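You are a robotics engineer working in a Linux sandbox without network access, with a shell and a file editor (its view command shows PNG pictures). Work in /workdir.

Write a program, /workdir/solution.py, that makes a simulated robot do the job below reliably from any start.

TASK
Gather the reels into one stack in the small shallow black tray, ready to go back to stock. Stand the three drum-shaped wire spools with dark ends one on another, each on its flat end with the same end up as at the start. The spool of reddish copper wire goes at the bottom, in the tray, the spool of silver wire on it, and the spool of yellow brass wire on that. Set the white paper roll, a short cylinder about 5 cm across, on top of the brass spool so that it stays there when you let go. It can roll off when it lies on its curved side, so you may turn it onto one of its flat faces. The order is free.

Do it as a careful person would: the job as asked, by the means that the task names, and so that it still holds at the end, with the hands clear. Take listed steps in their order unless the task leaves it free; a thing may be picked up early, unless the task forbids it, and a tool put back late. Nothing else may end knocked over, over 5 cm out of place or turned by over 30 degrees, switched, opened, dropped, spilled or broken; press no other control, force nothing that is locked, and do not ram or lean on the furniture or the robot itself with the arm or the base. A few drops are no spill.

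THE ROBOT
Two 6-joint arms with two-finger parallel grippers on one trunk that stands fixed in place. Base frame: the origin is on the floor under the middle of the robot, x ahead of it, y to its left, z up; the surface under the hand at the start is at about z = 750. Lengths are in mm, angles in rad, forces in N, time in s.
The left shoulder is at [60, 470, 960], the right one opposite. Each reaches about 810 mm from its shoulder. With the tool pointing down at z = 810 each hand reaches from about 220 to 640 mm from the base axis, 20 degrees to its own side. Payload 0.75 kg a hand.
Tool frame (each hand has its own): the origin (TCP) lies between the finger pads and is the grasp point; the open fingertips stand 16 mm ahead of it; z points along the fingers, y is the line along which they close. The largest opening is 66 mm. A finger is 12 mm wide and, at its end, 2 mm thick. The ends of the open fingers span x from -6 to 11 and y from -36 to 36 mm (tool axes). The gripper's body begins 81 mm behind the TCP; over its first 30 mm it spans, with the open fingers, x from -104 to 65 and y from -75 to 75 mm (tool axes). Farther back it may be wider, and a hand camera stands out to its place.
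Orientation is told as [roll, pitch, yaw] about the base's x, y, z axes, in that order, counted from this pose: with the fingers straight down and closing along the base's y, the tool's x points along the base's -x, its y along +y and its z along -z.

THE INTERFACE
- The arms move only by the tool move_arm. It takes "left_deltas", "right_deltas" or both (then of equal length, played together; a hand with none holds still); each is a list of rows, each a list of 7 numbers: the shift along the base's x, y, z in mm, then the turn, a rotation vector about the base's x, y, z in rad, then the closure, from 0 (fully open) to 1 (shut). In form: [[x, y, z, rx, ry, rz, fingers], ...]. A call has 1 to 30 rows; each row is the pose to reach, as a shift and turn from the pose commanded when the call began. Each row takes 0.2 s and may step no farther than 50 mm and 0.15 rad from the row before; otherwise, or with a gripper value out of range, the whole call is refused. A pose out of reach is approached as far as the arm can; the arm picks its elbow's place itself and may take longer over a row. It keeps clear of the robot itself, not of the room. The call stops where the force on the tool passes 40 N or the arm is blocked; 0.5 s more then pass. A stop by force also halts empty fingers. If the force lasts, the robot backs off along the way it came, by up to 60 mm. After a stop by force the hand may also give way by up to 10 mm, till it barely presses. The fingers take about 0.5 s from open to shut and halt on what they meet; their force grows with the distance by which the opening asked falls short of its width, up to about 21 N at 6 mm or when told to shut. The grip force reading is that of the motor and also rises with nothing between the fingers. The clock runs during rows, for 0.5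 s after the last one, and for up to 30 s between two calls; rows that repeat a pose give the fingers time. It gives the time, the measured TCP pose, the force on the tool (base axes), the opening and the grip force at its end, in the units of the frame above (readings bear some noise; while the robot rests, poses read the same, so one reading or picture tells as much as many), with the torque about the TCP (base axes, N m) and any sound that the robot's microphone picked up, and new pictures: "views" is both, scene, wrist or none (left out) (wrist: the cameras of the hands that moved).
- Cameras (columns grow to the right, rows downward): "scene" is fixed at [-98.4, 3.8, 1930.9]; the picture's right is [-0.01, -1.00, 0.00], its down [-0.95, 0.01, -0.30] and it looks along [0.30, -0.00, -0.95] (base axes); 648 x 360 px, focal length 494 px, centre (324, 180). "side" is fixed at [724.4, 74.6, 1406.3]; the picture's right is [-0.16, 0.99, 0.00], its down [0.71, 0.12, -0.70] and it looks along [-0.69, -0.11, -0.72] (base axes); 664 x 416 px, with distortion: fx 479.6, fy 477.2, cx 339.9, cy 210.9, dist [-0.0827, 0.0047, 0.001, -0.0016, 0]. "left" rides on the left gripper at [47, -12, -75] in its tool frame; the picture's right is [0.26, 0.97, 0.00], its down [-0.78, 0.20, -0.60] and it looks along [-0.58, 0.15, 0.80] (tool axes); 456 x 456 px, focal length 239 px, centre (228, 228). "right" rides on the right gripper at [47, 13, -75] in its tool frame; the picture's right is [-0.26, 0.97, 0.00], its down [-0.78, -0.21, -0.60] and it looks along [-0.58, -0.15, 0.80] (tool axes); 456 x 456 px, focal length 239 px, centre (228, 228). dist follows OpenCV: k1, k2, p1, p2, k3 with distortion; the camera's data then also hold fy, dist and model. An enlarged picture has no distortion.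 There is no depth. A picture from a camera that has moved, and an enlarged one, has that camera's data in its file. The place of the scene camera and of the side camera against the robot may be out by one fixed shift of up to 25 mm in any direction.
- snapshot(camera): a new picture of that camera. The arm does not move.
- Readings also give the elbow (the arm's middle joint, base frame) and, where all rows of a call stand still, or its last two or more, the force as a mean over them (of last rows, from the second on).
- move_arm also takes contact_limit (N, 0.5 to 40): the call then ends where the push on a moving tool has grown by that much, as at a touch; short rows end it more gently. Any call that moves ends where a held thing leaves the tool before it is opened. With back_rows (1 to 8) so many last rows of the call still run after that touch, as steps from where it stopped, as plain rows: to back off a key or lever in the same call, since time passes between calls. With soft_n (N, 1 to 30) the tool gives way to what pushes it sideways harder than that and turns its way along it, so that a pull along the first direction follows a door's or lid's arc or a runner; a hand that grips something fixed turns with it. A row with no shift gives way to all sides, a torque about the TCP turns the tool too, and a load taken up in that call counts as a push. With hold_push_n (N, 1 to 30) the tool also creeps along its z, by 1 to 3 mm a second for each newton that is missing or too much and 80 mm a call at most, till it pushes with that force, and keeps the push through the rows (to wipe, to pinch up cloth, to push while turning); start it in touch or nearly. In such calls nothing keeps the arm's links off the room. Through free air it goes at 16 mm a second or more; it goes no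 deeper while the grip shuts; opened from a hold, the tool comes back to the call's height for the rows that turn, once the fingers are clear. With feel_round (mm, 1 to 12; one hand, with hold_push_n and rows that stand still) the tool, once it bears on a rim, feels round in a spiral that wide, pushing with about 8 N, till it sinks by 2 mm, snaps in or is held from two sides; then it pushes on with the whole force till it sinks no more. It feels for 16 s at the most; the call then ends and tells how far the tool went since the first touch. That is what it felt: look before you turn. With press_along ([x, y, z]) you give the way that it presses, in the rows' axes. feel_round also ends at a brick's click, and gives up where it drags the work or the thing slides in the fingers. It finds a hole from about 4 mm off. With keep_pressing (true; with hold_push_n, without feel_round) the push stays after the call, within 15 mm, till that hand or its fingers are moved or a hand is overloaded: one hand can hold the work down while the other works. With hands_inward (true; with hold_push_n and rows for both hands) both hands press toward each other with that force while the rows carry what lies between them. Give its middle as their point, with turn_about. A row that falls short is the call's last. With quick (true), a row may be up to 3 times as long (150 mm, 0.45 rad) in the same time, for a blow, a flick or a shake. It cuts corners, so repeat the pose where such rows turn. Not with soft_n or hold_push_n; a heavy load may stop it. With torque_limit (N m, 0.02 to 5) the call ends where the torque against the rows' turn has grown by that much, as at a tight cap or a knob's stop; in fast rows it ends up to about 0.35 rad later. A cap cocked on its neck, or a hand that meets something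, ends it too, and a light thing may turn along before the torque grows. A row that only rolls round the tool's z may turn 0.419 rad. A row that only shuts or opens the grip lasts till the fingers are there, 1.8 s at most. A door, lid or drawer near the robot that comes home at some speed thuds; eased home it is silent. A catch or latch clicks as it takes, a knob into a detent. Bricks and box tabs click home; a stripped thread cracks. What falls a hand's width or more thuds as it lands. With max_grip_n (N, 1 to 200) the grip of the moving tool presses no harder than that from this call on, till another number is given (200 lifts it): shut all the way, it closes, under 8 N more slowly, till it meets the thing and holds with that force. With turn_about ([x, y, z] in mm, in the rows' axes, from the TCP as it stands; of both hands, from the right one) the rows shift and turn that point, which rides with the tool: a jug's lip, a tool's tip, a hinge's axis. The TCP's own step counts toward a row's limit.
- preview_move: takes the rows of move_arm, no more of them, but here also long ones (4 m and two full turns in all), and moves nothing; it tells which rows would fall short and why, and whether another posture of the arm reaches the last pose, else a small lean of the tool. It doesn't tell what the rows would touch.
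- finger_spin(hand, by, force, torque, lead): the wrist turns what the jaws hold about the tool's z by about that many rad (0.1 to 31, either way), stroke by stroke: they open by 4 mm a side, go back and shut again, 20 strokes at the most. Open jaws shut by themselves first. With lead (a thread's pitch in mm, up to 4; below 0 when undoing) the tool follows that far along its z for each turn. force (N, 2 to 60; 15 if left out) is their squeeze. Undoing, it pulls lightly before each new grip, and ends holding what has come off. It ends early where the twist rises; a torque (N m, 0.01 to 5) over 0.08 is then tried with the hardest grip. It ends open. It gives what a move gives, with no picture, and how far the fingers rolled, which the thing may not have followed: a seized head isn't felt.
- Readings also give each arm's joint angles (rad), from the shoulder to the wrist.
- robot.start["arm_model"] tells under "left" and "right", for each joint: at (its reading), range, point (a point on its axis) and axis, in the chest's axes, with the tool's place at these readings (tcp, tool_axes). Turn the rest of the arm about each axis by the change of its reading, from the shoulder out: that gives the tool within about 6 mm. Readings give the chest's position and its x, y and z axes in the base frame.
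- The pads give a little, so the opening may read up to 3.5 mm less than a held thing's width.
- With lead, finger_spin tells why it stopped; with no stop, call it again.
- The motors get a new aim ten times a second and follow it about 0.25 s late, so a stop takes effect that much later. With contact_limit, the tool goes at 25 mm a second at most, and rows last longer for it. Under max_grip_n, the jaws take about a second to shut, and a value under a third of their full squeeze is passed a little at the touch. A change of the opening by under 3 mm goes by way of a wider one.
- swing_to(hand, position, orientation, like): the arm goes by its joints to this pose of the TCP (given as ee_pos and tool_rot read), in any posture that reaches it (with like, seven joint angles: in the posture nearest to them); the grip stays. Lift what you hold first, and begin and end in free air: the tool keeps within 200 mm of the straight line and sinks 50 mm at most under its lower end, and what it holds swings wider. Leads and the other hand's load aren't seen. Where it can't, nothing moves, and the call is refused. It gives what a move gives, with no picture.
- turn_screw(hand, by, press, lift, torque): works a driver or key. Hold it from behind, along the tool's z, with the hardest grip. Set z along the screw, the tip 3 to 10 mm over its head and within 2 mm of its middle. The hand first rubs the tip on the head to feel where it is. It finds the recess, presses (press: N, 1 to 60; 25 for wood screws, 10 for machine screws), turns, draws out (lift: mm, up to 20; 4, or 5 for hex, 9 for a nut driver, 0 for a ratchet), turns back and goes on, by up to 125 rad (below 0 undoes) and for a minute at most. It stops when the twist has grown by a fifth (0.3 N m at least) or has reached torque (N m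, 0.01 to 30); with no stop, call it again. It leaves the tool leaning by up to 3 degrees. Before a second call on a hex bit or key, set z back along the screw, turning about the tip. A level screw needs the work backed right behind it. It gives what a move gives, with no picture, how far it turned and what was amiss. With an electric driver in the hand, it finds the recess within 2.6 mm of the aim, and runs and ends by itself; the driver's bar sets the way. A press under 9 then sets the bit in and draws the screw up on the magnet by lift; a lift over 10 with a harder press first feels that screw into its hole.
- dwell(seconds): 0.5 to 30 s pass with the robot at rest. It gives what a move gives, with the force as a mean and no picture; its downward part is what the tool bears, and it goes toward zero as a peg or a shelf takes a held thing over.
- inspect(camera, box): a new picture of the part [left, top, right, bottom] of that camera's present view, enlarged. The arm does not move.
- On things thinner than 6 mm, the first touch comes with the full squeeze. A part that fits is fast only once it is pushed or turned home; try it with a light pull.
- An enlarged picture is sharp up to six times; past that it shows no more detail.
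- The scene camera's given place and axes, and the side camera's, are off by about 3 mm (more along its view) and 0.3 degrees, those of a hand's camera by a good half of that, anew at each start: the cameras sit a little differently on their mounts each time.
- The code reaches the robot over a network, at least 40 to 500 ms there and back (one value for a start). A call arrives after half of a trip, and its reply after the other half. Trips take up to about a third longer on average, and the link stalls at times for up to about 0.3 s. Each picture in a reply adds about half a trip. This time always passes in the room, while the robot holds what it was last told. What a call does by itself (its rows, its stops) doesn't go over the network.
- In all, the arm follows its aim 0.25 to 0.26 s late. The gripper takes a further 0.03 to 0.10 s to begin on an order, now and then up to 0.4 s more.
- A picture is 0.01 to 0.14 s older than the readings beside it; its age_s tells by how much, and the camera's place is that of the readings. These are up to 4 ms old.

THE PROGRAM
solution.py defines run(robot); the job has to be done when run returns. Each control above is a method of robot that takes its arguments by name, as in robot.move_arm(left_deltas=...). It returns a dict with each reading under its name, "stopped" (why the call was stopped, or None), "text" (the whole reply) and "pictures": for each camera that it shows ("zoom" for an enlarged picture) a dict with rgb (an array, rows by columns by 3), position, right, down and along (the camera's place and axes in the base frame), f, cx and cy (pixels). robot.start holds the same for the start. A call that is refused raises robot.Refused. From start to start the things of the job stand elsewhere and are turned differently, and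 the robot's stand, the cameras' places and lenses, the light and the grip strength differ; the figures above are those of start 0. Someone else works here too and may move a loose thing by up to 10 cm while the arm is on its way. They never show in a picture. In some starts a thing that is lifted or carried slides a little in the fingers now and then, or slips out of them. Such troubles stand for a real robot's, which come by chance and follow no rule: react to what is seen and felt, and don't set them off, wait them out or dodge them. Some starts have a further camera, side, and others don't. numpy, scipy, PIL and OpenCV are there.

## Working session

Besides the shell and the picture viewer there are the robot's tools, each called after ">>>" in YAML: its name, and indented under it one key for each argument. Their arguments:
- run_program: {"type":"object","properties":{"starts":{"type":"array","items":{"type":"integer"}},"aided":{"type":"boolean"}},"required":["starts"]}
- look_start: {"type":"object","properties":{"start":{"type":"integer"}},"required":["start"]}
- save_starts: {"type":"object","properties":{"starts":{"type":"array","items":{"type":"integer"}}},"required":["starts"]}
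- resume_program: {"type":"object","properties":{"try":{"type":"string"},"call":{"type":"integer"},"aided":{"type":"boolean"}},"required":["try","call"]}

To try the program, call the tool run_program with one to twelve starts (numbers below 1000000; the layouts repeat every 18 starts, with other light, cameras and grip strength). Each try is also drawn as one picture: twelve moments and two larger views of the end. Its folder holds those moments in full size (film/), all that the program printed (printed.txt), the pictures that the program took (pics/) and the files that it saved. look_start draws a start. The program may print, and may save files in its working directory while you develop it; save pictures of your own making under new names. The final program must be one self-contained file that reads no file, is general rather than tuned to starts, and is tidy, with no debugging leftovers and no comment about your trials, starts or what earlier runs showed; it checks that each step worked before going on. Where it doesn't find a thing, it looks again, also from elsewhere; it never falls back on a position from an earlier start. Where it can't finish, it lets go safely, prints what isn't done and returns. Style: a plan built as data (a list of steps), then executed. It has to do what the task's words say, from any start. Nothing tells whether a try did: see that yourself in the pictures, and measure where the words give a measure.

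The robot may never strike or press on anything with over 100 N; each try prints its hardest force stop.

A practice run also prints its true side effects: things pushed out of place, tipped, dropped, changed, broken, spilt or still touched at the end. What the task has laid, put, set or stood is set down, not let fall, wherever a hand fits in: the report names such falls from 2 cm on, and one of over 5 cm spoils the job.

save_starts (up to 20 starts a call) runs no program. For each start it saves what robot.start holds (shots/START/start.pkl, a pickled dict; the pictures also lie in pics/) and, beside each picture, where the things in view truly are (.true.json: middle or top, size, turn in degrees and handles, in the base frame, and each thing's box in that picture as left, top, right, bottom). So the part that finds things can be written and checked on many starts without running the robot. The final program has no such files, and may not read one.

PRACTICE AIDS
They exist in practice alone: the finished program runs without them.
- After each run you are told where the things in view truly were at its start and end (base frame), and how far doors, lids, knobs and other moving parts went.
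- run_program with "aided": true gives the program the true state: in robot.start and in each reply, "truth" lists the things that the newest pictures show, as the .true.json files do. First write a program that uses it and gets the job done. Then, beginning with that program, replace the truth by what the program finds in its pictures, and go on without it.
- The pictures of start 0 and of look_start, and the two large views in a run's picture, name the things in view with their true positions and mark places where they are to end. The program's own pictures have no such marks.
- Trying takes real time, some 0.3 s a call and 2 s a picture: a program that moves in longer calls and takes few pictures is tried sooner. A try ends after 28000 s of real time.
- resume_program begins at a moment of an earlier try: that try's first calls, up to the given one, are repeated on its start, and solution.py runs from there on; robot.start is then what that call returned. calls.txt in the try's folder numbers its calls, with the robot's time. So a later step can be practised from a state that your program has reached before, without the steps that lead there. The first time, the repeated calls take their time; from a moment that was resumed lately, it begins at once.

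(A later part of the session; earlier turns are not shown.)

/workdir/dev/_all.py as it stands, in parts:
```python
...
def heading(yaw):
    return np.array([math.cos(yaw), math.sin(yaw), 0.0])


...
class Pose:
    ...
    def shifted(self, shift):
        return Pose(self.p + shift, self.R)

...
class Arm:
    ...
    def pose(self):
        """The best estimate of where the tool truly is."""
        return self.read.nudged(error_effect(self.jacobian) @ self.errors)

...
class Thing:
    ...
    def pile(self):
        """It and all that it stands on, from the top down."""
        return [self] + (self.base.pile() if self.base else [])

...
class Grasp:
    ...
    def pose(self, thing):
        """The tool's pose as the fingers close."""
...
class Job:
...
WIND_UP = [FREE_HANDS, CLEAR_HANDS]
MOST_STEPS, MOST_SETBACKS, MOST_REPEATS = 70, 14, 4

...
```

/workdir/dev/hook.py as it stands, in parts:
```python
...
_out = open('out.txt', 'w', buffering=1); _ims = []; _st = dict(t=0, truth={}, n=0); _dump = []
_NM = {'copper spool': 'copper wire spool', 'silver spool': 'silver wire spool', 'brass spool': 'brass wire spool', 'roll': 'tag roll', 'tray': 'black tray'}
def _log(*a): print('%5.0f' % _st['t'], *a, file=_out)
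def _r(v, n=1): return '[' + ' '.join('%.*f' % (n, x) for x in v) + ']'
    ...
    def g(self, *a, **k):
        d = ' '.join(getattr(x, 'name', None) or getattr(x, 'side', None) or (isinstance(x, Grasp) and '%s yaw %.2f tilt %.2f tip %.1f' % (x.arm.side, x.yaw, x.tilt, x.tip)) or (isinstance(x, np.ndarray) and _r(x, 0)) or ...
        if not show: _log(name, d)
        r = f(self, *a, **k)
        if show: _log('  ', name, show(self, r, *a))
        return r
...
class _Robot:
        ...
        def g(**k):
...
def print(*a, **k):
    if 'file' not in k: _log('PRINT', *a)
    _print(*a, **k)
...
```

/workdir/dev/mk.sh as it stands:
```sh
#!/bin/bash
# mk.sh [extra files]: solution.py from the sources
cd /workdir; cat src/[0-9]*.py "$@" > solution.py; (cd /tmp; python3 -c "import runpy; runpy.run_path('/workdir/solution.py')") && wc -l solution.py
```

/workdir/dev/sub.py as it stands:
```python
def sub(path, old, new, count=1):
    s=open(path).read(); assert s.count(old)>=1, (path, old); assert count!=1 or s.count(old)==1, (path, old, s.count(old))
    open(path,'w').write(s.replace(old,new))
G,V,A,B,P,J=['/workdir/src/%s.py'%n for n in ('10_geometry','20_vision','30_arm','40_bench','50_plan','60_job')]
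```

```bash
cd /workdir; show(){ awk -v a=$2 -v b=$3 '$1>=a && $1<=b' runs/$1/out.txt | grep -Ev "${4:-zzz}" | sed 's/  */ /g; s/ wire spool//' | cut -c1-125; }; for s in 50 51 52; do grep "FORCED\|PRINT\|take \|SOUND" runs/016_start$s/out.txt | sed 's/  */ /g; s/While trying to stand//' | cut -c1-110; echo; done; t=$(grep "left the fing" runs/016_start50/out.txt | awk '{print $1}'); show 016_start50 $((t-30)) $((t+12))
```

```text
 53 take right yaw 1.16 tilt 0.30 tip 0.0 copper spool
 95 FORCED FLIP 0 silver spool
 95 take right yaw -0.68 tilt -0.75 tip 1.6 silver spool
 144 FORCED FLIP 1 silver spool
 144 take right yaw 0.00 tilt 0.30 tip 0.0 silver spool
 194 FORCED FLIP 1 silver spool
 194 take right yaw 0.00 tilt 0.30 tip 0.0 silver spool
 235 FORCED FLIP 1 silver spool
 235 take right yaw 3.14 tilt -0.15 tip 0.0 silver spool
 290 FORCED FLIP 1 silver spool
 290 take right yaw 3.14 tilt 0.00 tip 0.0 silver spool
 340 FORCED FLIP 1 silver spool
 340 take right yaw 0.00 tilt 0.30 tip 0.0 silver spool
 388 FORCED FLIP 1 silver spool
 388 take right yaw 0.00 tilt 0.30 tip 0.0 silver spool
 411 PRINT  the silver spool on the copper spool: the silver spool left the fingers.
 429 FORCED FLIP 1 silver spool
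 435 take left yaw -1.80 tilt 0.30 tip 0.0 silver spool
 471 take left yaw -1.67 tilt -0.50 tip 1.6 silver spool
 521 take right yaw 0.00 tilt -0.25 tip 1.6 silver spool
 587 take left yaw 0.19 tilt 0.60 tip 0.0 brass spool
 634 take right yaw 0.00 tilt -0.38 tip 1.6 roll
 682 PRINT The stack stands in the tray.

 39 FORCED FLIP 0 copper spool
 39 take left yaw -1.27 tilt -0.50 tip 1.6 copper spool
 85 FORCED FLIP 1 copper spool
 92 take right yaw 0.00 tilt -0.62 tip 1.6 copper spool
 156 take left yaw -0.65 tilt -0.50 tip 1.6 copper spool
 161 PRINT  the copper spool on the tray: the copper spool is not where it was.
 177 take left yaw 0.80 tilt -0.50 tip 1.6 copper spool
 337 take left yaw -2.79 tilt -0.62 tip 1.6 copper spool
 362 PRINT  the copper spool on the tray: the left hand doesn't come to rest where it should.
 368 take left yaw -2.80 tilt -0.62 tip 1.6 copper spool
 434 take left yaw -2.59 tilt -0.62 tip 1.6 copper spool
 504 take right yaw 0.00 tilt -0.50 tip 1.6 copper spool
 565 take left yaw -1.12 tilt 0.45 tip 0.0 silver spool
 606 take left yaw 0.61 tilt 0.45 tip 0.0 brass spool
 630 PRINT  the brass spool on the silver spool: the brass spool sits badly in the fingers.
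 661 take left yaw 1.22 tilt 0.45 tip 0.0 brass spool
 689 PRINT  the brass spool on the silver spool: the brass spool sits badly in the fingers.
 724 take left yaw -1.78 tilt 0.45 tip 0.0 brass spool
 771 take right yaw 0.00 tilt -0.38 tip 1.6 roll
 828 PRINT The stack stands in the tray.

 41 FORCED FLIP 0 copper spool
 49 take left yaw 0.34 tilt -0.50 tip 1.6 copper spool
 106 FORCED FLIP 1 copper spool
 114 take right yaw 0.00 tilt -0.62 tip 1.6 copper spool
 182 take left yaw -0.23 tilt -0.50 tip 1.6 copper spool
 242 take right yaw 0.00 tilt -0.62 tip 1.6 copper spool
 310 PRINT  the copper spool on the tray: the copper spool doesn't settle on the tray.
 358 take right yaw 0.00 tilt -0.62 tip 1.6 copper spool
 424 take right yaw 2.85 tilt 0.15 tip 0.0 silver spool
 481 take left yaw -0.06 tilt 0.45 tip 0.0 brass spool
 540 take right yaw 3.14 tilt -0.62 tip 1.6 roll
 554 PRINT  the roll on the brass spool: the roll is not where it was.
 578 take right yaw 3.14 tilt -0.62 tip 1.6 roll
 643 PRINT The stack stands in the tray.

 382 travel r to [186 -209 895] off [0.8 -0.5 -0.3] 0.2deg gap 65.9
 382 v063 fit_resting Spool sup 0.73 seen 1.00 d [-1.5 -1.2 0.7] [-0.0 -0.1 0.7] sd [10.0 10.0 6.0]
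 388 travel r to [299 -208 895] off [-1.5 -1.4 1.2] 0.2deg gap 65.9
 388 v064 fit_resting Spool sup 0.82 seen 1.00 d [0.8 -2.1 1.4] [-0.0 -0.1 0.6] sd [10.0 10.0 6.0]
 388 FORCED FLIP 1 silver spool
 388 hand_over silver spool copper spool
 388 take right yaw 0.00 tilt 0.30 tip 0.0 silver spool
 398 travel r to [230 -88 879] off [-1.1 -1.6 -2.3] 0.5deg gap 65.9
 398 v065 measure Spool sup 0.83 seen 1.00 d [0.2 0.4 -0.6] [0.0 0.0 0.1] sd [4.6 4.4 4.2]
 400 approach r off [0.2 -0.0 -0.2] (tool y -0.0) 0.3deg
 400 v066 measure Spool sup 0.81 seen 1.00 d [0.3 0.1 0.1] [0.0 -0.0 0.0] sd [1.7 1.7 1.9]
 404 creep r off [-1.0 -1.7 -1.8] (tool y 1.9) 2.4deg
 404 lower z off -1.8 gap 65.9 F [-6.0, -9.7, 3.8]
 405 set_fingers gap 57.6 grip 33.1 at [229.5 -89.3 779.1]
 408 TRUTH silver [251.0, -93.0, 804.0] -104.0 90
 408 creep r off [-0.1 0.2 -0.2] (tool y -0.1) 0.4deg
 408 v067 fit_held Spool sup 0.68 seen 0.74 d [0.0 -0.0 -0.5] [0.0 0.1 0.6] sd [3.9 1.2 4.0]
 408 measure_grip [13.6 0.0 -4.7] axis [-0.95 -0.00 0.31]
 408 set_down right 
 411 STOPPED stopped in row 14 (right hand): the held thing left the tool; the commanded pose is now the measured one
 411 TRUTH silver [264.0, -40.0, 763.0] -91.0 180
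 411 lose_load right
 411 PRINT While trying to stand the silver spool on the copper spool: the silver spool left the fingers.
 411 free_hands 
 413 set_fingers gap 65.9 grip 0.1 at [261.8 -0.5 801.1]
 415 creep r off [1.4 2.9 13.3] (tool y -2.8) 2.1deg
 421 travel r to [215 -130 980] off [2.9 5.6 10.7] 1.4deg gap 65.9
 421 v068 fit_resting Spool sup 0.75 seen 1.00 d [-0.4 -0.1 -0.7] [-0.3 0.0 0.0] sd [10.0 10.0 6.0]
 421 examine [255 -40 762]
```

```bash
cd /workdir; show(){ awk -v a=$2 -v b=$3 '$1>=a && $1<=b' runs/$1/out.txt | grep -Ev "${4:-zzz}" | sed 's/  */ /g; s/ wire spool//' | cut -c1-125; }; show 016_start51 606 640 "creep"; echo ...; show 016_start51 670 690 creep;  echo ...; show 016_start51 735 752 creep
```

```text
 606 travel l to [367 119 927] off [0.6 -2.4 -2.4] 0.4deg gap 66.0
 606 v073 measure Tray sup 0.90 seen 0.88 d [0.3 -1.3 0.7] [0.5 0.3 0.2] sd [5.4 5.2 5.2]
 606 v074 measure Spool sup 0.61 seen 1.00 d [0.1 -0.5 0.4] [0.1 -0.0 0.0] sd [5.0 5.1 2.2]
 606 take left yaw 0.61 tilt 0.45 tip 0.0 brass spool
 615 travel l to [371 268 845] off [1.1 1.0 0.4] 0.5deg gap 66.0
 615 v075 measure Spool sup 0.84 seen 0.89 d [1.2 0.3 1.1] [0.3 -0.1 -0.3] sd [5.5 5.9 3.6]
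 617 approach l off [-0.5 0.9 0.5] (tool y 1.1) 0.6deg
 617 v076 measure Spool sup 0.78 seen 0.99 d [0.2 0.2 0.0] [0.3 0.0 -0.3] sd [1.5 1.8 1.7]
 620 lower z off 0.5 gap 66.0 F [1.6, -1.0, 5.4]
 622 set_fingers gap 56.1 grip 30.8 at [370.9 269.3 775.2]
 624 TRUTH brass [371.0, 266.0, 788.0] -81.0 0
 624 v077 fit_held Spool sup 0.71 seen 0.80 d [0.0 -0.4 0.2] [0.1 -0.1 -0.0] sd [3.3 2.4 4.0]
 624 measure_grip [9.1 -0.4 8.9] axis [-0.43 0.01 -0.90]
 624 set_on left yaw 0.61 tilt 0.45 tip 0.0 silver spool
 630 TRUTH brass [472.0, 97.0, 877.0] -146.0 26
 630 travel l to [470 99 887] off [-0.9 -0.3 6.4] 0.6deg gap 57.1
 630 v078 fit_held Spool sup 0.76 seen 0.83 d [2.0 -1.2 -4.7] [-13.1 -21.9 0.0] sd [3.4 2.2 4.0]
 630 measure_grip [9.1 -0.3 14.2] axis [-0.01 0.00 -1.00]
 630 v079 measure Tray sup 0.97 seen 0.40 d [-0.8 -0.9 -1.2] [0.1 0.1 -0.0] sd [5.7 5.5 5.7]
 630 v080 measure Spool sup 0.71 seen 0.77 d [-1.1 0.6 -1.3] [0.1 -0.0 -0.2] sd [1.4 1.6 2.0]
 630 PRINT While trying to stand the brass spool on the silver spool: the brass spool sits badly in the fingers.
 630 free_hands 
 630 set_down left 
 636 TRUTH brass [368.0, 267.0, 783.0] -81.0 1
 636 travel l to [375 272 802] off [-3.0 1.5 -3.3] 0.6deg gap 57.1
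 638 TRUTH brass [370.0, 266.0, 763.0] -81.0 0
 640 lower z off 1.5 gap 57.1 F [-11.6, 5.4, 26.5]
...
 671 travel l to [368 272 845] off [-0.8 2.5 -1.1] 0.5deg gap 66.0
 671 v085 measure Spool sup 0.85 seen 0.80 d [1.5 -2.7 1.0] [0.2 -0.1 0.4] sd [4.4 5.1 3.5]
 674 approach l off [-0.9 1.2 -2.1] (tool y 1.3) 0.6deg
 674 v086 measure Spool sup 0.83 seen 0.99 d [0.1 -0.1 0.1] [0.3 0.1 -0.1] sd [1.5 1.7 1.6]
 678 lower z off -2.0 gap 66.0 F [-1.3, 1.6, 5.7]
 680 set_fingers gap 55.4 grip 31.1 at [367.7 271.7 772.7]
 682 TRUTH brass [369.0, 267.0, 784.0] -82.0 0
 682 v087 fit_held Spool sup 0.74 seen 0.77 d [0.4 -0.0 0.4] [0.2 -0.0 -0.0] sd [1.6 3.8 4.0]
 682 measure_grip [7.9 -0.3 6.4] axis [-0.44 0.00 -0.90]
 682 set_on left yaw 1.22 tilt 0.45 tip 0.0 silver spool
 689 TRUTH brass [473.0, 96.0, 873.0] 179.0 27
 689 travel l to [469 99 884] off [0.7 -1.4 5.1] 0.8deg gap 57.1
 689 v088 fit_held Spool sup 0.78 seen 0.83 d [2.3 -1.4 -7.4] [-13.4 -22.1 0.0] sd [3.4 2.2 4.0]
 689 measure_grip [8.9 -0.3 14.2] axis [-0.00 0.00 -1.00]
 689 v089 measure Tray sup 0.97 seen 0.38 d [-0.3 0.7 -1.3] [0.1 -0.0 0.0] sd [5.3 5.0 5.6]
 689 v090 measure Spool sup 0.68 seen 0.89 d [0.1 1.1 -1.0] [0.0 -0.1 0.2] sd [1.1 1.4 1.7]
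 689 PRINT While trying to stand the brass spool on the silver spool: the brass spool sits badly in the fingers.
 689 free_hands 
 689 set_down left 
...
 736 lower z off -1.6 gap 66.0 F [-8.2, 5.5, 6.2]
 738 set_fingers gap 56.1 grip 31.1 at [367.8 265.9 773.1]
 740 TRUTH brass [371.0, 267.0, 786.0] -82.0 0
 740 v097 fit_held Spool sup 0.82 seen 0.78 d [0.1 -0.1 0.1] [0.1 0.2 0.0] sd [1.1 3.9 4.0]
 740 measure_grip [7.1 0.1 7.6] axis [-0.43 -0.02 -0.90]
 740 set_on left yaw -1.78 tilt 0.45 tip 0.0 silver spool
 745 TRUTH brass [388.0, -12.0, 883.0] -46.0 1
 745 travel l to [385 -11 885] off [0.5 -0.3 6.0] 0.9deg gap 56.1
 745 v098 fit_held Spool sup 0.83 seen 0.78 d [-0.1 0.1 -0.0] [0.0 0.0 -0.0] sd [1.8 3.7 4.0]
 745 measure_grip [7.2 0.1 7.6] axis [-0.43 -0.02 -0.90]
 745 v099 measure Tray sup 0.86 seen 0.19 d [-1.1 2.4 -1.6] [0.5 -0.5 0.3] sd [5.2 5.4 5.5]
 745 v100 measure Spool sup 0.67 seen 0.88 d [-0.4 1.1 -1.4] [0.2 0.1 -0.0] sd [1.4 3.0 2.5]
 749 TRUTH brass [455.0, 18.0, 851.0] -46.0 1
 749 travel l to [453 19 855] off [-0.3 -3.1 7.6] 0.7deg gap 56.1
 750 TRUTH brass [455.0, 19.0, 831.0] -46.0 0
 750 approach l off [0.5 -1.8 2.2] (tool y -0.3) 0.6deg
 750 v101 fit_held Spool sup 0.72 seen 0.78 d [0.0 -0.0 -0.0] [-0.0 -0.0 0.0] sd [1.8 3.7 4.0]
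 750 measure_grip [7.2 0.1 7.6] axis [-0.43 -0.02 -0.90]
 750 v102 measure Tray sup 0.97 seen 0.36 d [0.1 -0.8 1.5] [-0.1 -0.4 0.0] sd [2.8 2.6 3.5]
 750 v103 measure Spool sup 0.57 seen 0.62 d [0.6 -0.9 1.8] [-0.4 -0.0 0.5] sd [0.8 1.3 1.4]
```

```bash
cd /workdir; cat > dev/an58.py <<'E'
import re,glob,sys,numpy as np
n=0; out=[]
for d in sorted(sum((glob.glob('/workdir/runs/'+g) for g in sys.argv[1:]),[])):
    try: L=open(d+'/out.txt').read().split('\n')
    except: continue
    cur=None
    for l in L+['0 take end']:
        if re.match(r'\s*\d+ take ',l):
            if cur and len(cur['g'])>1:
                n+=1; g=np.array(cur['g']); sw=np.degrees(np.arccos(np.clip(abs(g[:,3:]@g[0,3:])/np.linalg.norm(g[:,3:],axis=1)/np.linalg.norm(g[0,3:]),0,1)))
                if sw.max()>6 or np.abs(g[-1,:3]-g[0,:3]).max()>3: print(d[-11:].replace('start',''),re.sub(r' +',' ',cur['l'])[:60].replace('take ','').replace(' spool',''),'|',g[0].tolist(),'->',g[-1].tolist(),cur['gap'][0],cur['gap'][-1],'at',np.argmax(sw>4))
            cur=dict(l=l,g=[],gap=[])
        m=re.search(r'measure_grip \[(.*)\] axis \[(.*)\]',l)
        if m and cur: cur['g'].append([float(x) for x in (m[1]+' '+m[2]).split()])
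        m=re.search(r'gap (\d+\.\d)',l)
        if m and cur and 40<float(m[1])<62: cur['gap'].append(float(m[1]))
print(n)
E
python3 dev/an58.py '009*' '010*' '011*' '013*' '014*' '016*'
```

```text
010_23  35 right yaw 0.71 tilt 0.30 tip 0.0 copper | [7.7, 0.0, 10.5, -0.31, 0.01, -0.95] -> [6.2, 0.2, 14.7, 0.01, 0.0, -1.0] 56.3 57.3 at 1
010_24  140 left yaw 0.31 tilt 0.30 tip 0.0 brass | [7.2, -0.1, 10.0, -0.29, 0.0, -0.96] -> [7.5, -0.2, 13.3, -0.13, 0.0, -0.99] 56.6 57.4 at 1
010_26  42 right yaw 1.52 tilt 0.30 tip 0.0 copper | [6.6, 0.4, 8.3, -0.3, -0.01, -0.95] -> [5.5, 0.1, 14.7, 0.03, 0.01, -1.0] 55.9 57.4 at 1
010_28  165 right yaw 0.48 tilt 0.45 tip 0.0 copper | [7.0, 0.2, 7.9, -0.43, -0.0, -0.9] -> [7.7, 0.2, 12.4, -0.23, 0.0, -0.97] 55.9 56.6 at 3
010_28  222 right yaw 0.48 tilt 0.45 tip 0.0 copper | [7.3, 0.0, 9.1, -0.43, -0.0, -0.9] -> [7.1, 0.1, 12.5, -0.24, 0.0, -0.97] 56.2 56.6 at 3
011_31  275 right yaw 0.00 tilt -0.12 tip 1.6 roll | [8.4, 0.2, 0.1, -0.99, -0.0, -0.14] -> [10.9, 1.4, -5.0, -0.98, 0.02, -0.18] 47.3 46.2 at 0
011_32  207 right yaw 0.00 tilt -0.38 tip 1.6 roll | [7.2, 0.1, -0.5, -0.93, -0.01, -0.37] -> [13.0, 0.8, -4.3, -0.97, -0.04, -0.26] 47.2 47.2 at 4
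011_35  227 right yaw 0.00 tilt -0.38 tip 1.6 roll | [7.8, -0.0, -0.5, -0.93, -0.0, -0.37] -> [33.0, -3.7, -3.0, -0.99, -0.12, 0.01] 47.0 45.5 at 2
011_36  174 right yaw 0.00 tilt 0.00 tip 1.6 roll | [8.3, 0.1, -1.5, -1.0, 0.0, -0.03] -> [10.6, 0.3, -5.5, -1.0, 0.02, -0.06] 46.8 45.7 at 0
011_37  106 right yaw 0.76 tilt 0.15 tip 0.0 silver | [5.1, 0.1, 10.7, -0.14, 0.0, -0.99] -> [4.4, 0.2, 14.6, -0.0, 0.0, -1.0] 56.2 57.1 at 1
014_45  355 left yaw 3.14 tilt 0.15 tip 0.0 roll | [6.3, -0.1, 9.8, 0.25, 0.03, -0.97] -> [6.7, -0.2, 13.4, 0.25, 0.01, -0.97] 48.5 48.2 at 0
014_49  130 right yaw 0.82 tilt 0.45 tip 0.0 copper | [7.4, 0.1, 7.6, -0.44, -0.0, -0.9] -> [7.8, 0.2, 14.2, -0.08, -0.0, -1.0] 55.8 57.0 at 1
014_49  205 right yaw 0.41 tilt 0.30 tip 0.0 silver | [6.7, 0.3, 9.5, -0.29, -0.0, -0.96] -> [5.5, 0.3, 14.7, 0.0, -0.0, -1.0] 56.1 57.0 at 1
016_51  606 left yaw 0.61 tilt 0.45 tip 0.0 brass | [9.1, -0.4, 8.9, -0.43, 0.01, -0.9] -> [9.1, -0.3, 14.2, -0.01, 0.0, -1.0] 56.1 57.1 at 1
016_51  661 left yaw 1.22 tilt 0.45 tip 0.0 brass | [7.9, -0.3, 6.4, -0.44, 0.0, -0.9] -> [8.9, -0.3, 14.2, -0.0, 0.0, -1.0] 55.4 57.1 at 1
016_52  242 right yaw 0.00 tilt -0.62 tip 1.6 copper | [9.6, 0.4, 5.3, -0.81, -0.01, -0.59] -> [-0.7, 0.2, 8.9, -0.8, 0.01, -0.61] 56.6 56.6 at 0
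162
```

```bash
cd /workdir; cat > dev/an59.py <<'E'
import re,glob,sys,numpy as np
n=0
for d in sorted(sum((glob.glob('/workdir/runs/'+g) for g in sys.argv[1:]),[])):
    try: L=open(d+'/out.txt').read().split('\n')
    except: continue
    n+=1; pos={}; touched=set(); takes=[]
    for l in L:
        m=re.match(r'\s*(\d+) take .* (\w+)( spool)?$',l.replace(' spool',''))
        if m: takes.append((int(m[1]),m[2])); cur=m[2]
        if 'set_fingers' in l and takes and 'gap 6' not in l: touched.add(cur)
        m=re.match(r'\s*(\d+) TRUTH (copper|silver|brass|tag roll|black tray)[^\[]*\[(.*)\]',l)
        if m:
            k=m[2].split()[-1]; p=np.array(eval(m[3]))
            if k in pos and k not in touched and np.linalg.norm(p-pos[k])>12: print(d[-11:],k,'seen moved at',m[1],(p-pos[k]).round(),'takes',takes)
            pos[k]=p
print(n)
E
python3 dev/an59.py '00[5-9]*' '01*'
```

```text
007_start19 silver seen moved at 108 [25. 96.  0.] takes [(38, 'copper'), (63, 'copper'), (98, 'silver')]
009_start19 silver seen moved at 85 [-44.  36.   0.] takes [(38, 'copper'), (80, 'silver')]
009_start22 silver seen moved at 94 [47. 76.  0.] takes [(47, 'copper'), (86, 'silver')]
010_start23 brass seen moved at 112 [ 3. 82.  0.] takes [(35, 'copper'), (70, 'silver'), (104, 'brass')]
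010_start25 copper seen moved at 46 [ 35. -71.   0.] takes [(39, 'copper')]
010_start29 silver seen moved at 102 [-38.  71.   0.] takes [(43, 'copper'), (86, 'silver')]
011_start31 copper seen moved at 120 [ -3. -84.   0.] takes [(112, 'copper')]
011_start33 silver seen moved at 95 [-21. -49.   0.] takes [(45, 'copper'), (89, 'silver')]
011_start33 silver seen moved at 95 [ -6. -16.   0.] takes [(45, 'copper'), (89, 'silver')]
011_start35 roll seen moved at 206 [ 43. -35.   0.] takes [(50, 'copper'), (98, 'silver'), (152, 'brass'), (202, 'roll')]
011_start40 copper seen moved at 48 [-10. -78.   0.] takes [(40, 'copper')]
012_start42 copper seen moved at 66 [ 26. -77.   0.] takes [(52, 'copper')]
013_start41 copper seen moved at 43 [-49.  70.   0.] takes [(36, 'copper')]
013_start42 silver seen moved at 141 [-11. -70.   0.] takes [(52, 'copper'), (132, 'silver')]
013_start43 copper seen moved at 51 [ 18. -89.   0.] takes [(43, 'copper')]
014_start41 silver seen moved at 90 [13. 50.  0.] takes [(37, 'copper'), (84, 'silver')]
016_start52 roll seen moved at 554 [-17. -66.   0.] takes [(49, 'copper'), (114, 'copper'), (182, 'copper'), (242, 'copper'), (358, 'copper'), (424, 'silver'), (481, 'brass'), (540, 'roll')]
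57
```

```bash
cd /workdir; python3 - <<'E'
exec(open('dev/sub.py').read())
sub(J,"MOST_STEPS, MOST_SETBACKS, MOST_REPEATS = 70, 14, 4","MOST_STEPS, MOST_SETBACKS, MOST_REPEATS = 100, 20, 6")
E
cat > dev/shift.py <<'E'

# ---- development only: puts the belief about the tray wrong once, as if it had been moved
import random as _rnd
_set_on = Job.set_on; _sh = dict(done=False)
def _set_on2(self, grasp, base):
    rng = _rnd.Random(int(abs(self.tray.pose.p[1])) // 8)
    if 'name' not in _sh: _sh['name'] = rng.choice(['copper spool', 'copper spool', 'silver spool'])
    if not _sh['done'] and grasp.arm.held.name == _sh['name']:
        _sh['done'] = True; d = rng.uniform(25, 80) * heading(rng.uniform(1.4, 4.9))
        for t in base.pile(): t.pose = t.pose.shifted(d)
        _log('FORCED SHIFT', _sh['name'], _r(d, 0))
    return _set_on(self, grasp, base)
Job.set_on = _set_on2
E
dev/mk.sh dev/hook.py dev/shift.py
```

```text
1719 solution.py
```

>>> run_program:
  starts: [53,54,55,56]
  aided: true

```text
start 53: the program ran to its end; ended at 627 s after 365 calls; force stops 0; side effects: none; picture: runs/017_start53/film.png
truly, at the start (base frame, mm): copper wire spool middle [244.0, 110.0, 763.0], turned -88.0 degrees; black tray top [398.0, 31.0, 754.0], turned 74.0 degrees; silver wire spool middle [233.0, -60.0, 763.0], turned 29.0 degrees; brass wire spool middle [273.0, 197.0, 763.0], turned 52.0 degrees; tag roll middle [239.0, -277.0, 775.0], turned 14.0 degrees; malachite wrapped pendant middle [470.0, 265.0, 754.0], turned -90.0 degrees; black tray middle [398.0, 31.0, 758.0], turned 74.0 degrees; box lid middle [545.0, 315.0, 797.0], turned -90.0 degrees; coin middle [472.0, 38.0, 751.0], turned -90.0 degrees; gift box middle [545.0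, 315.0, 773.0], turned -90.0 degrees; coin middle [526.0, 42.0, 751.0], turned 50.0 degrees; coin middle [498.0, 15.0, 751.0], turned -20.0 degrees; rose quartz wrapped pendant middle [470.0, 380.0, 754.0], turned -90.0 degrees; rubber stamp middle [585.0, 55.0, 789.0], turned 0.0 degrees; order card middle [605.0, 165.0, 751.0], turned -90.0 degrees; garnet wrapped pendant middle [476.0, 409.0, 754.0], turned -90.0 degrees
truly, at the end (base frame, mm): copper wire spool middle [401.0, 29.0, 767.0], turned -13.0 degrees; black tray top [399.0, 30.0, 754.0], turned 74.0 degrees; silver wire spool middle [397.0, 33.0, 793.0], turned 152.0 degrees; brass wire spool middle [399.0, 30.0, 819.0], turned 53.0 degrees; tag roll middle [399.0, 29.0, 852.0], turned -135.0 degrees; cash box key middle [491.0, -359.0, 796.0], turned to 0.0 degrees (shut 0.0, open 90.0); rose quartz wrapped pendant middle [470.0, 380.0, 754.0], turned -90.0 degrees; garnet wrapped pendant middle [476.0, 409.0, 754.0], turned -90.0 degrees; lid of the cash box middle [562.0, -355.0, 828.0], turned to -0.0 degrees (shut 0.0, open 100.0); malachite wrapped pendant middle [470.0, 265.0, 754.0], turned -90.0 degrees; water jug middle [560.0, 465.0, 822.0], turned 110.0 degrees; turquoise wrapped pendant middle [472.0, 528.0, 754.0], turned -90.0 degrees; box lid middle [545.0, 315.0, 797.0], turned -90.0 degrees; gift box middle [545.0, 315.0, 773.0], turned -90.0 degrees; cash box middle [558.0, -355.0, 777.0], turned -90.0 degrees; jewellery brush middle [490.0, 610.0, 767.0], turned -90.0 degrees
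truly, parts that move: bench scale tare button slides from 0 (shut) to 2 (open) mm: -0 at the start, -0 to -0 on the way, -0 at the end; cash box key turns from 0 (shut) to 90 (open) degrees: 0 at the start, 0 to 0 on the way, 0 at the end; lid of the cash box turns from 0 (shut) to 100 (open) degrees: -0 at the start, -0 to -0 on the way, -0 at the end; turntable switch turns from -12 (shut) to 12 (open) degrees: -12 at the start, -12 to -12 on the way, -12 at the end
While trying to stand the copper spool on the tray: the tray is not where it was.
While trying to stand the copper spool on the tray: the tray is no longer under the copper spool.
While trying to stand the silver spool on the copper spool: the silver spool is not where it was.
While trying to stand the silver spool on the copper spool: the fingers met something on their way down round the silver spool.
While trying to see that the stack stands: the tray is not where it was.
While trying to see that the stack stands: the roll is not where it was.
The stack stands in the tray.

start 54: the program ran to its end; ended at 335 s after 194 calls; force stops 0; side effects: none; picture: runs/017_start54/film.png
truly, at the start (base frame, mm): copper wire spool middle [294.0, 57.0, 763.0], turned 128.0 degrees; black tray top [396.0, -20.0, 754.0], turned -89.0 degrees; silver wire spool middle [242.0, -50.0, 763.0], turned -133.0 degrees; brass wire spool middle [357.0, 169.0, 763.0], turned 148.0 degrees; tag roll middle [336.0, -179.0, 775.0], turned -160.0 degrees; malachite wrapped pendant middle [470.0, 265.0, 754.0], turned -90.0 degrees; box lid middle [545.0, 315.0, 797.0], turned -90.0 degrees; gift box middle [545.0, 315.0, 773.0], turned -90.0 degrees; rose quartz wrapped pendant middle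 [470.0, 380.0, 754.0], turned -90.0 degrees; garnet wrapped pendant middle [476.0, 409.0, 754.0], turned -90.0 degrees; black tray middle [396.0, -20.0, 758.0], turned -89.0 degrees; coin middle [472.0, 38.0, 751.0], turned -90.0 degrees; bench scale tare button middle [499.0, -145.0, 769.0], slid to -0.0 (shut 0.0, open 2.0); water jug middle [560.0, 465.0, 822.0], turned 110.0 degrees; order card middle [605.0, 165.0, 751.0], turned -90.0 degrees; coin middle [526.0, 42.0, 751.0], turned 50.0 degrees
truly, at the end (base frame, mm): copper wire spool middle [397.0, -20.0, 767.0], turned 134.0 degrees; black tray top [396.0, -20.0, 754.0], turned -89.0 degrees; silver wire spool middle [397.0, -19.0, 793.0], turned 93.0 degrees; brass wire spool middle [398.0, -18.0, 819.0], turned 104.0 degrees; tag roll middle [399.0, -18.0, 852.0], turned -137.0 degrees; cash box key middle [491.0, -359.0, 796.0], turned to 0.0 degrees (shut 0.0, open 90.0); rose quartz wrapped pendant middle [470.0, 380.0, 754.0], turned -90.0 degrees; garnet wrapped pendant middle [476.0, 409.0, 754.0], turned -90.0 degrees; lid of the cash box middle [562.0, -355.0, 828.0], turned to -0.0 degrees (shut 0.0, open 100.0); water jug middle [560.0, 465.0, 822.0], turned 110.0 degrees; turquoise wrapped pendant middle [472.0, 528.0, 754.0], turned -90.0 degrees; malachite wrapped pendant middle [470.0, 265.0, 754.0], turned -90.0 degrees; box lid middle [545.0, 315.0, 797.0], turned -90.0 degrees; gift box middle [545.0, 315.0, 773.0], turned -90.0 degrees; cash box middle [558.0, -355.0, 777.0], turned -90.0 degrees; jewellery brush middle [490.0, 610.0, 767.0], turned -90.0 degrees
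truly, parts that move: bench scale tare button slides from 0 (shut) to 2 (open) mm: -0 at the start, -0 to -0 on the way, -0 at the end; lid of the cash box turns from 0 (shut) to 100 (open) degrees: -0 at the start, -0 to -0 on the way, -0 at the end; cash box key turns from 0 (shut) to 90 (open) degrees: 0 at the start, 0 to 0 on the way, 0 at the end; turntable switch turns from -12 (shut) to 12 (open) degrees: -12 at the start, -12 to -12 on the way, -12 at the end
While trying to stand the copper spool on the tray: the tray is not where it was.
While trying to see that the stack stands: the tray is not where it was.
The stack stands in the tray.

start 55: the program ran to its end; ended at 400 s after 185 calls; force stops 0; side effects: none; picture: runs/017_start55/film.png
truly, at the start (base frame, mm): copper wire spool middle [220.0, -8.0, 763.0], turned 102.0 degrees; black tray top [393.0, -23.0, 754.0], turned -93.0 degrees; silver wire spool middle [279.0, -104.0, 763.0], turned 35.0 degrees; brass wire spool middle [317.0, 156.0, 763.0], turned -117.0 degrees; tag roll middle [306.0, -332.0, 775.0], turned 130.0 degrees; black tray middle [393.0, -23.0, 758.0], turned -93.0 degrees; bench scale tare button middle [499.0, -195.0, 769.0], slid to -0.0 (shut 0.0, open 2.0); coin middle [472.0, -12.0, 751.0], turned -90.0 degrees; coin middle [498.0, -35.0, 751.0], turned -20.0 degrees; malachite wrapped pendant middle [470.0, 215.0, 754.0], turned -90.0 degrees; cash box key middle [491.0, -409.0, 796.0], turned to 0.0 degrees (shut 0.0, open 90.0); bench scale middle [585.0, -140.0, 759.0], turned -90.0 degrees; coin middle [526.0, -8.0, 751.0], turned 50.0 degrees; lid of the cash box middle [562.0, -405.0, 828.0], turned to -0.0 degrees (shut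 0.0, open 100.0); rubber stamp middle [585.0, 5.0, 789.0], turned 0.0 degrees; box lid middle [545.0, 265.0, 797.0], turned -90.0 degrees
truly, at the end (base frame, mm): copper wire spool middle [393.0, -23.0, 767.0], turned -71.0 degrees; black tray top [393.0, -23.0, 754.0], turned -93.0 degrees; silver wire spool middle [394.0, -23.0, 793.0], turned 32.0 degrees; brass wire spool middle [392.0, -23.0, 819.0], turned -172.0 degrees; tag roll middle [392.0, -22.0, 852.0], turned 33.0 degrees; cash box key middle [491.0, -409.0, 796.0], turned to 0.0 degrees (shut 0.0, open 90.0); garnet wrapped pendant middle [476.0, 359.0, 754.0], turned -90.0 degrees; rose quartz wrapped pendant middle [470.0, 330.0, 754.0], turned -90.0 degrees; water jug middle [560.0, 415.0, 822.0], turned 110.0 degrees; lid of the cash box middle [562.0, -405.0, 828.0], turned to -0.0 degrees (shut 0.0, open 100.0); turquoise wrapped pendant middle [472.0, 477.0, 754.0], turned -90.0 degrees; box lid middle [545.0, 265.0, 797.0], turned -90.0 degrees; malachite wrapped pendant middle [470.0, 215.0, 754.0], turned -90.0 degrees; cash box middle [558.0, -405.0, 777.0], turned -90.0 degrees; gift box middle [545.0, 265.0, 773.0], turned -90.0 degrees; bench scale tare button middle [499.0, -195.0, 769.0], slid to -0.0 (shut 0.0, open 2.0)
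truly, parts that move: bench scale tare button slides from 0 (shut) to 2 (open) mm: -0 at the start, -0 to -0 on the way, -0 at the end; cash box key turns from 0 (shut) to 90 (open) degrees: 0 at the start, 0 to 0 on the way, 0 at the end; lid of the cash box turns from 0 (shut) to 100 (open) degrees: -0 at the start, -0 to -0 on the way, -0 at the end; turntable switch turns from -12 (shut) to 12 (open) degrees: -12 at the start, -12 to -12 on the way, -12 at the end
While trying to stand the brass spool on the silver spool: the silver spool is no longer under the brass spool.
The stack stands in the tray.

start 56: the program ran to its end; ended at 364 s after 189 calls; force stops 0; side effects: none; picture: runs/017_start56/film.png
truly, at the start (base frame, mm): copper wire spool middle [252.0, 67.0, 763.0], turned -48.0 degrees; black tray top [385.0, 30.0, 754.0], turned 86.0 degrees; silver wire spool middle [273.0, -104.0, 763.0], turned 119.0 degrees; brass wire spool middle [335.0, 239.0, 763.0], turned -56.0 degrees; tag roll middle [376.0, -126.0, 775.0], turned 91.0 degrees; black tray middle [385.0, 30.0, 758.0], turned 86.0 degrees; coin middle [472.0, 38.0, 751.0], turned -90.0 degrees; bench scale tare button middle [499.0, -145.0, 769.0], slid to -0.0 (shut 0.0, open 2.0); coin middle [498.0, 15.0, 751.0], turned -20.0 degrees; malachite wrapped pendant middle [470.0, 265.0, 754.0], turned -90.0 degrees; box lid middle [545.0, 315.0, 797.0], turned -90.0 degrees; coin middle [526.0, 42.0, 751.0], turned 50.0 degrees; gift box middle [545.0, 315.0, 773.0], turned -90.0 degrees; rose quartz wrapped pendant middle [470.0, 380.0, 754.0], turned -90.0 degrees; bench scale middle [585.0, -90.0, 759.0], turned -90.0 degrees; rubber stamp middle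 [585.0, 55.0, 789.0], turned 0.0 degrees
truly, at the end (base frame, mm): copper wire spool middle [386.0, 29.0, 767.0], turned -24.0 degrees; black tray top [385.0, 30.0, 754.0], turned 86.0 degrees; silver wire spool middle [387.0, 29.0, 793.0], turned -173.0 degrees; brass wire spool middle [387.0, 29.0, 819.0], turned -104.0 degrees; tag roll middle [386.0, 30.0, 852.0], turned 123.0 degrees; cash box key middle [491.0, -359.0, 796.0], turned to 0.0 degrees (shut 0.0, open 90.0); rose quartz wrapped pendant middle [470.0, 380.0, 754.0], turned -90.0 degrees; garnet wrapped pendant middle [476.0, 409.0, 754.0], turned -90.0 degrees; lid of the cash box middle [562.0, -355.0, 828.0], turned to -0.0 degrees (shut 0.0, open 100.0); water jug middle [560.0, 465.0, 822.0], turned 110.0 degrees; turquoise wrapped pendant middle [472.0, 527.0, 754.0], turned -90.0 degrees; malachite wrapped pendant middle [470.0, 265.0, 754.0], turned -90.0 degrees; box lid middle [545.0, 315.0, 797.0], turned -90.0 degrees; cash box middle [558.0, -355.0, 777.0], turned -90.0 degrees; gift box middle [545.0, 315.0, 773.0], turned -90.0 degrees; jewellery brush middle [490.0, 610.0, 767.0], turned -90.0 degrees
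truly, parts that move: bench scale tare button slides from 0 (shut) to 2 (open) mm: -0 at the start, -0 to -0 on the way, -0 at the end; cash box key turns from 0 (shut) to 90 (open) degrees: 0 at the start, 0 to 0 on the way, 0 at the end; lid of the cash box turns from 0 (shut) to 100 (open) degrees: -0 at the start, -0 to -0 on the way, -0 at the end; turntable switch turns from -12 (shut) to 12 (open) degrees: -12 at the start, -12 to -12 on the way, -12 at the end
While trying to stand the copper spool on the tray: the copper spool is not where it was.
While trying to stand the copper spool on the tray: the tray is not where it was.
While trying to see that the stack stands: the tray is not where it was.
The stack stands in the tray.
```

```bash
cd /workdir; cat > dev/show.sh <<'E'
#!/bin/bash
awk -v a=$2 -v b=$3 '$1>=a && $1<=b' /workdir/runs/$1/out.txt | grep -Ev "${4:-zzz}" | sed 's/  */ /g; s/ wire spool//; s/While trying to //' | cut -c1-125
E
chmod +x dev/show.sh; for s in 53 55; do grep "FORCED\|PRINT\|take \|SOUND" runs/017_start$s/out.txt | sed 's/  */ /g; s/While trying to stand//' | cut -c1-110; echo; done; t=$(grep "fingers met" runs/017_start53/out.txt | awk '{print $1}'); dev/show.sh 017_start53 $((t-28)) $((t+3))
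```

```text
 44 take left yaw -2.89 tilt 0.15 tip 0.0 copper spool
 62 FORCED SHIFT copper spool [-16 55 0]
 76 PRINT  the copper spool on the tray: the tray is not where it was.
 119 take left yaw -0.77 tilt 0.15 tip 0.0 copper spool
 149 PRINT  the copper spool on the tray: the tray is no longer under the copper spool.
 172 take left yaw -1.65 tilt 0.15 tip 0.0 copper spool
 216 take left yaw -0.25 tilt 0.30 tip 0.0 copper spool
 257 take left yaw -1.83 tilt 0.45 tip 0.0 silver spool
 264 PRINT  the silver spool on the copper spool: the silver spool is not where it was.
 278 take left yaw -1.79 tilt 0.30 tip 0.0 silver spool
 291 PRINT  the silver spool on the copper spool: the fingers met something on their way down round the silver
 296 take left yaw -2.39 tilt 0.30 tip 0.0 silver spool
 360 take left yaw -0.56 tilt 0.15 tip 0.0 brass spool
 407 take right yaw 0.00 tilt -0.25 tip 1.6 roll
 465 PRINT While trying to see that the stack stands: the tray is not where it was.
 498 PRINT While trying to see that the stack stands: the roll is not where it was.
 529 take left yaw -0.58 tilt 0.45 tip 0.0 brass spool
 568 take left yaw 0.00 tilt -0.25 tip 1.6 roll
 627 PRINT The stack stands in the tray.

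 54 take right yaw 3.07 tilt 0.30 tip 0.0 copper spool
 74 FORCED SHIFT copper spool [-27 14 0]
 107 take right yaw 0.75 tilt 0.15 tip 0.0 silver spool
 164 take left yaw -2.10 tilt 0.30 tip 0.0 brass spool
 197 PRINT  the brass spool on the silver spool: the silver spool is no longer under the brass spool.
 231 take left yaw 0.30 tilt 0.30 tip 0.0 brass spool
 289 take right yaw 1.00 tilt 0.30 tip 0.0 brass spool
 334 take right yaw 3.14 tilt -0.25 tip 1.6 roll
 399 PRINT The stack stands in the tray.

 264 travel l to [255 -81 845] off [0.9 -0.9 3.5] 0.3deg gap 66.1
 264 v064 measure Spool sup 0.27 seen 0.52 d [21.9 14.0 -7.1] [0.5 -0.6 -3.0] sd [6.8 5.2 5.1]
 264 PRINT stand the silver spool on the copper spool: the silver spool is not where it was.
 264 free_hands 
 266 set_fingers gap 66.1 grip 0.1 at [256.4 -81.4 847.7]
 268 creep l off [0.1 0.8 0.3] (tool y -0.1) 1.2deg
 273 travel l to [212 45 980] off [0.9 -0.2 -5.8] 0.4deg gap 66.1
 273 v065 fit_resting Spool sup 0.79 seen 0.99 d [-0.1 1.3 2.3] [0.3 0.0 0.0] sd [10.0 10.0 6.0]
 273 examine [261 -37 765]
 278 travel l to [213 84 895] off [-1.2 0.3 0.6] 0.2deg gap 66.1
 278 v066 fit_resting Spool sup 0.80 seen 1.00 d [-0.9 2.0 1.9] [0.3 -0.0 0.0] sd [10.0 10.0 6.0]
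 278 take left yaw -1.79 tilt 0.30 tip 0.0 silver spool
 283 travel l to [260 -41 845] off [-1.1 -1.4 2.5] 0.4deg gap 66.1
 283 v067 measure Spool sup 0.74 seen 1.00 d [-0.3 -2.4 2.9] [0.3 0.3 -2.0] sd [5.1 4.0 4.9]
 285 approach l off [-0.3 0.0 1.1] (tool y -0.3) 0.3deg
 285 v068 measure Spool sup 0.76 seen 1.00 d [0.3 -0.7 0.6] [0.4 0.2 0.3] sd [1.8 1.5 2.0]
 287 creep l off [0.9 0.0 20.2] (tool y 1.1) 1.0deg
 289 creep l off [-0.8 0.9 18.0] (tool y -1.0) 0.6deg
 291 creep l off [0.1 1.9 16.7] (tool y -0.4) 0.4deg
 291 lower z off 12.7 gap 66.1 F [-2.9, 7.3, 4.7]
 291 PRINT stand the silver spool on the copper spool: the fingers met something on their way down round the silver spool.
 291 free_hands 
 293 set_fingers gap 66.1 grip 0.1 at [260.8 -41.4 786.8]
```

```bash
cd /workdir; dev/show.sh 017_start53 60 152 "creep|measure_grip|fit_held|approach|calibr" | head -64
```

```text
 60 set_fingers gap 56.6 grip 32.5 at [245.1 107.4 774.3]
 62 TRUTH copper [245.0, 109.0, 788.0] -88.0 1
 62 FORCED SHIFT copper spool [-16 55 0]
 62 set_on left yaw -2.89 tilt 0.15 tip 0.0 tray
 66 TRUTH copper [323.0, 101.0, 801.0] -6.0 0
 70 TRUTH copper [385.0, 92.0, 823.0] 61.0 0
 70 travel l to [389 86 834] off [-0.4 2.4 0.3] 0.2deg gap 56.3
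 70 v017 measure Tray sup 0.23 seen 0.53 d [17.8 -5.1 11.1] [-1.9 -1.7 4.6] sd [5.1 6.5 4.3]
 73 TRUTH copper [358.0, 100.0, 817.0] 61.0 0
 73 travel l to [360 95 834] off [1.0 1.0 -5.0] 0.7deg gap 56.3
 73 v019 measure Tray sup 0.36 seen 0.26 d [9.3 -8.7 10.7] [-1.4 -0.9 1.9] sd [5.3 6.5 4.7]
 76 TRUTH copper [401.0, 40.0, 828.0] 61.0 1
 76 travel l to [403 34 833] off [0.3 2.2 5.6] 0.7deg gap 56.3
 76 v021 measure Tray sup 0.27 seen 0.60 d [4.3 -20.4 -3.5] [-2.7 -0.4 -0.4] sd [6.9 7.7 5.5]
 76 PRINT stand the copper spool on the tray: the tray is not where it was.
 76 free_hands 
 76 set_down left 
 80 TRUTH copper [323.0, 70.0, 802.0] -20.0 0
 84 TRUTH copper [259.0, 93.0, 787.0] -87.0 0
 84 travel l to [258 89 799] off [2.3 0.6 -1.5] 0.2deg gap 56.3
 86 TRUTH copper [259.0, 92.0, 763.0] -88.0 0
 86 lower z off -0.4 gap 56.3 F [-5.8, 12.8, 13.5]
 89 set_fingers gap 66.1 grip 0.1 at [259.8 89.5 774.1]
 99 travel l to [201 205 980] off [1.8 -1.3 0.5] 0.4deg gap 66.1
 99 v022 fit_resting Spool sup 0.81 seen 1.00 d [0.8 -0.0 -0.1] [0.2 -0.1 0.0] sd [10.0 10.0 6.0]
 99 examine [259 92 763]
 104 travel l to [199 207 895] off [1.8 -1.4 1.3] 0.3deg gap 66.1
 104 v023 fit_resting Spool sup 0.82 seen 1.00 d [0.7 -1.0 -0.1] [0.3 -0.1 0.0] sd [10.0 10.0 6.0]
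 104 check_pile 
 107 travel l to [302 185 874] off [-2.0 0.6 0.0] 0.1deg gap 66.1
 107 v024 measure Tray sup 0.42 seen 0.90 d [-8.5 -25.2 7.0] [-1.7 0.4 -2.8] sd [9.0 8.8 3.7]
 112 travel l to [257 82 874] off [2.5 -0.6 0.9] 0.2deg gap 66.1
 112 v025 measure Tray sup 0.43 seen 0.73 d [1.5 -30.5 13.3] [-2.6 -1.9 -3.2] sd [7.8 11.5 5.9]
 119 travel l to [412 214 874] off [-1.0 0.5 -0.2] 0.2deg gap 66.1
 119 v026 measure Tray sup 0.76 seen 1.00 d [12.4 -46.6 4.4] [-2.2 -0.1 -1.5] sd [12.3 9.7 7.1]
 119 take left yaw -0.77 tilt 0.15 tip 0.0 copper spool
 126 travel l to [269 94 845] off [2.2 -0.7 0.2] 0.5deg gap 66.1
 126 v027 measure Spool sup 0.81 seen 1.00 d [18.4 18.1 -2.4] [2.9 -1.0 -7.5] sd [8.0 5.9 4.4]
 128 v028 measure Spool sup 0.79 seen 0.99 d [-2.7 0.3 -1.2] [1.6 -0.6 -1.5] sd [1.8 1.9 2.1]
 133 lower z off -0.3 gap 66.1 F [-0.7, 0.5, 5.1]
 134 set_fingers gap 56.0 grip 33.2 at [278.2 101.9 773.5]
 137 TRUTH copper [261.0, 93.0, 782.0] -88.0 9
 137 set_on left yaw -0.77 tilt 0.15 tip 0.0 tray
 142 TRUTH copper [384.0, 61.0, 824.0] -59.0 1
 142 travel l to [406 74 836] off [-1.7 0.2 2.9] 0.5deg gap 57.1
 142 v031 measure Tray sup 0.48 seen 0.43 d [9.6 -18.9 14.0] [-2.6 -1.1 1.4] sd [5.3 5.5 4.4]
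 145 TRUTH copper [328.0, 79.0, 791.0] -58.0 1
 145 travel l to [348 89 811] off [0.4 1.6 -4.9] 0.6deg gap 57.1
 145 v033 measure Tray sup 0.77 seen 0.40 d [0.3 -29.8 6.9] [-2.2 -1.7 -2.4] sd [5.5 6.4 5.2]
 148 TRUTH copper [379.0, 41.0, 797.0] -63.0 3
 148 travel l to [408 73 807] off [-3.8 2.1 -2.2] 0.7deg gap 57.1
 149 TRUTH copper [381.0, 38.0, 786.0] -63.0 3
 149 v035 measure Tray sup 0.63 seen 0.47 d [14.2 -2.5 -6.3] [-0.1 0.7 0.6] sd [4.5 3.2 4.0]
 149 PRINT stand the copper spool on the tray: the tray is no longer under the copper spool.
 149 free_hands 
 149 set_down left 
 152 TRUTH copper [256.0, 73.0, 793.0] -91.0 4
 152 travel l to [277 102 802] off [2.8 0.1 -1.3] 0.6deg gap 57.1
```

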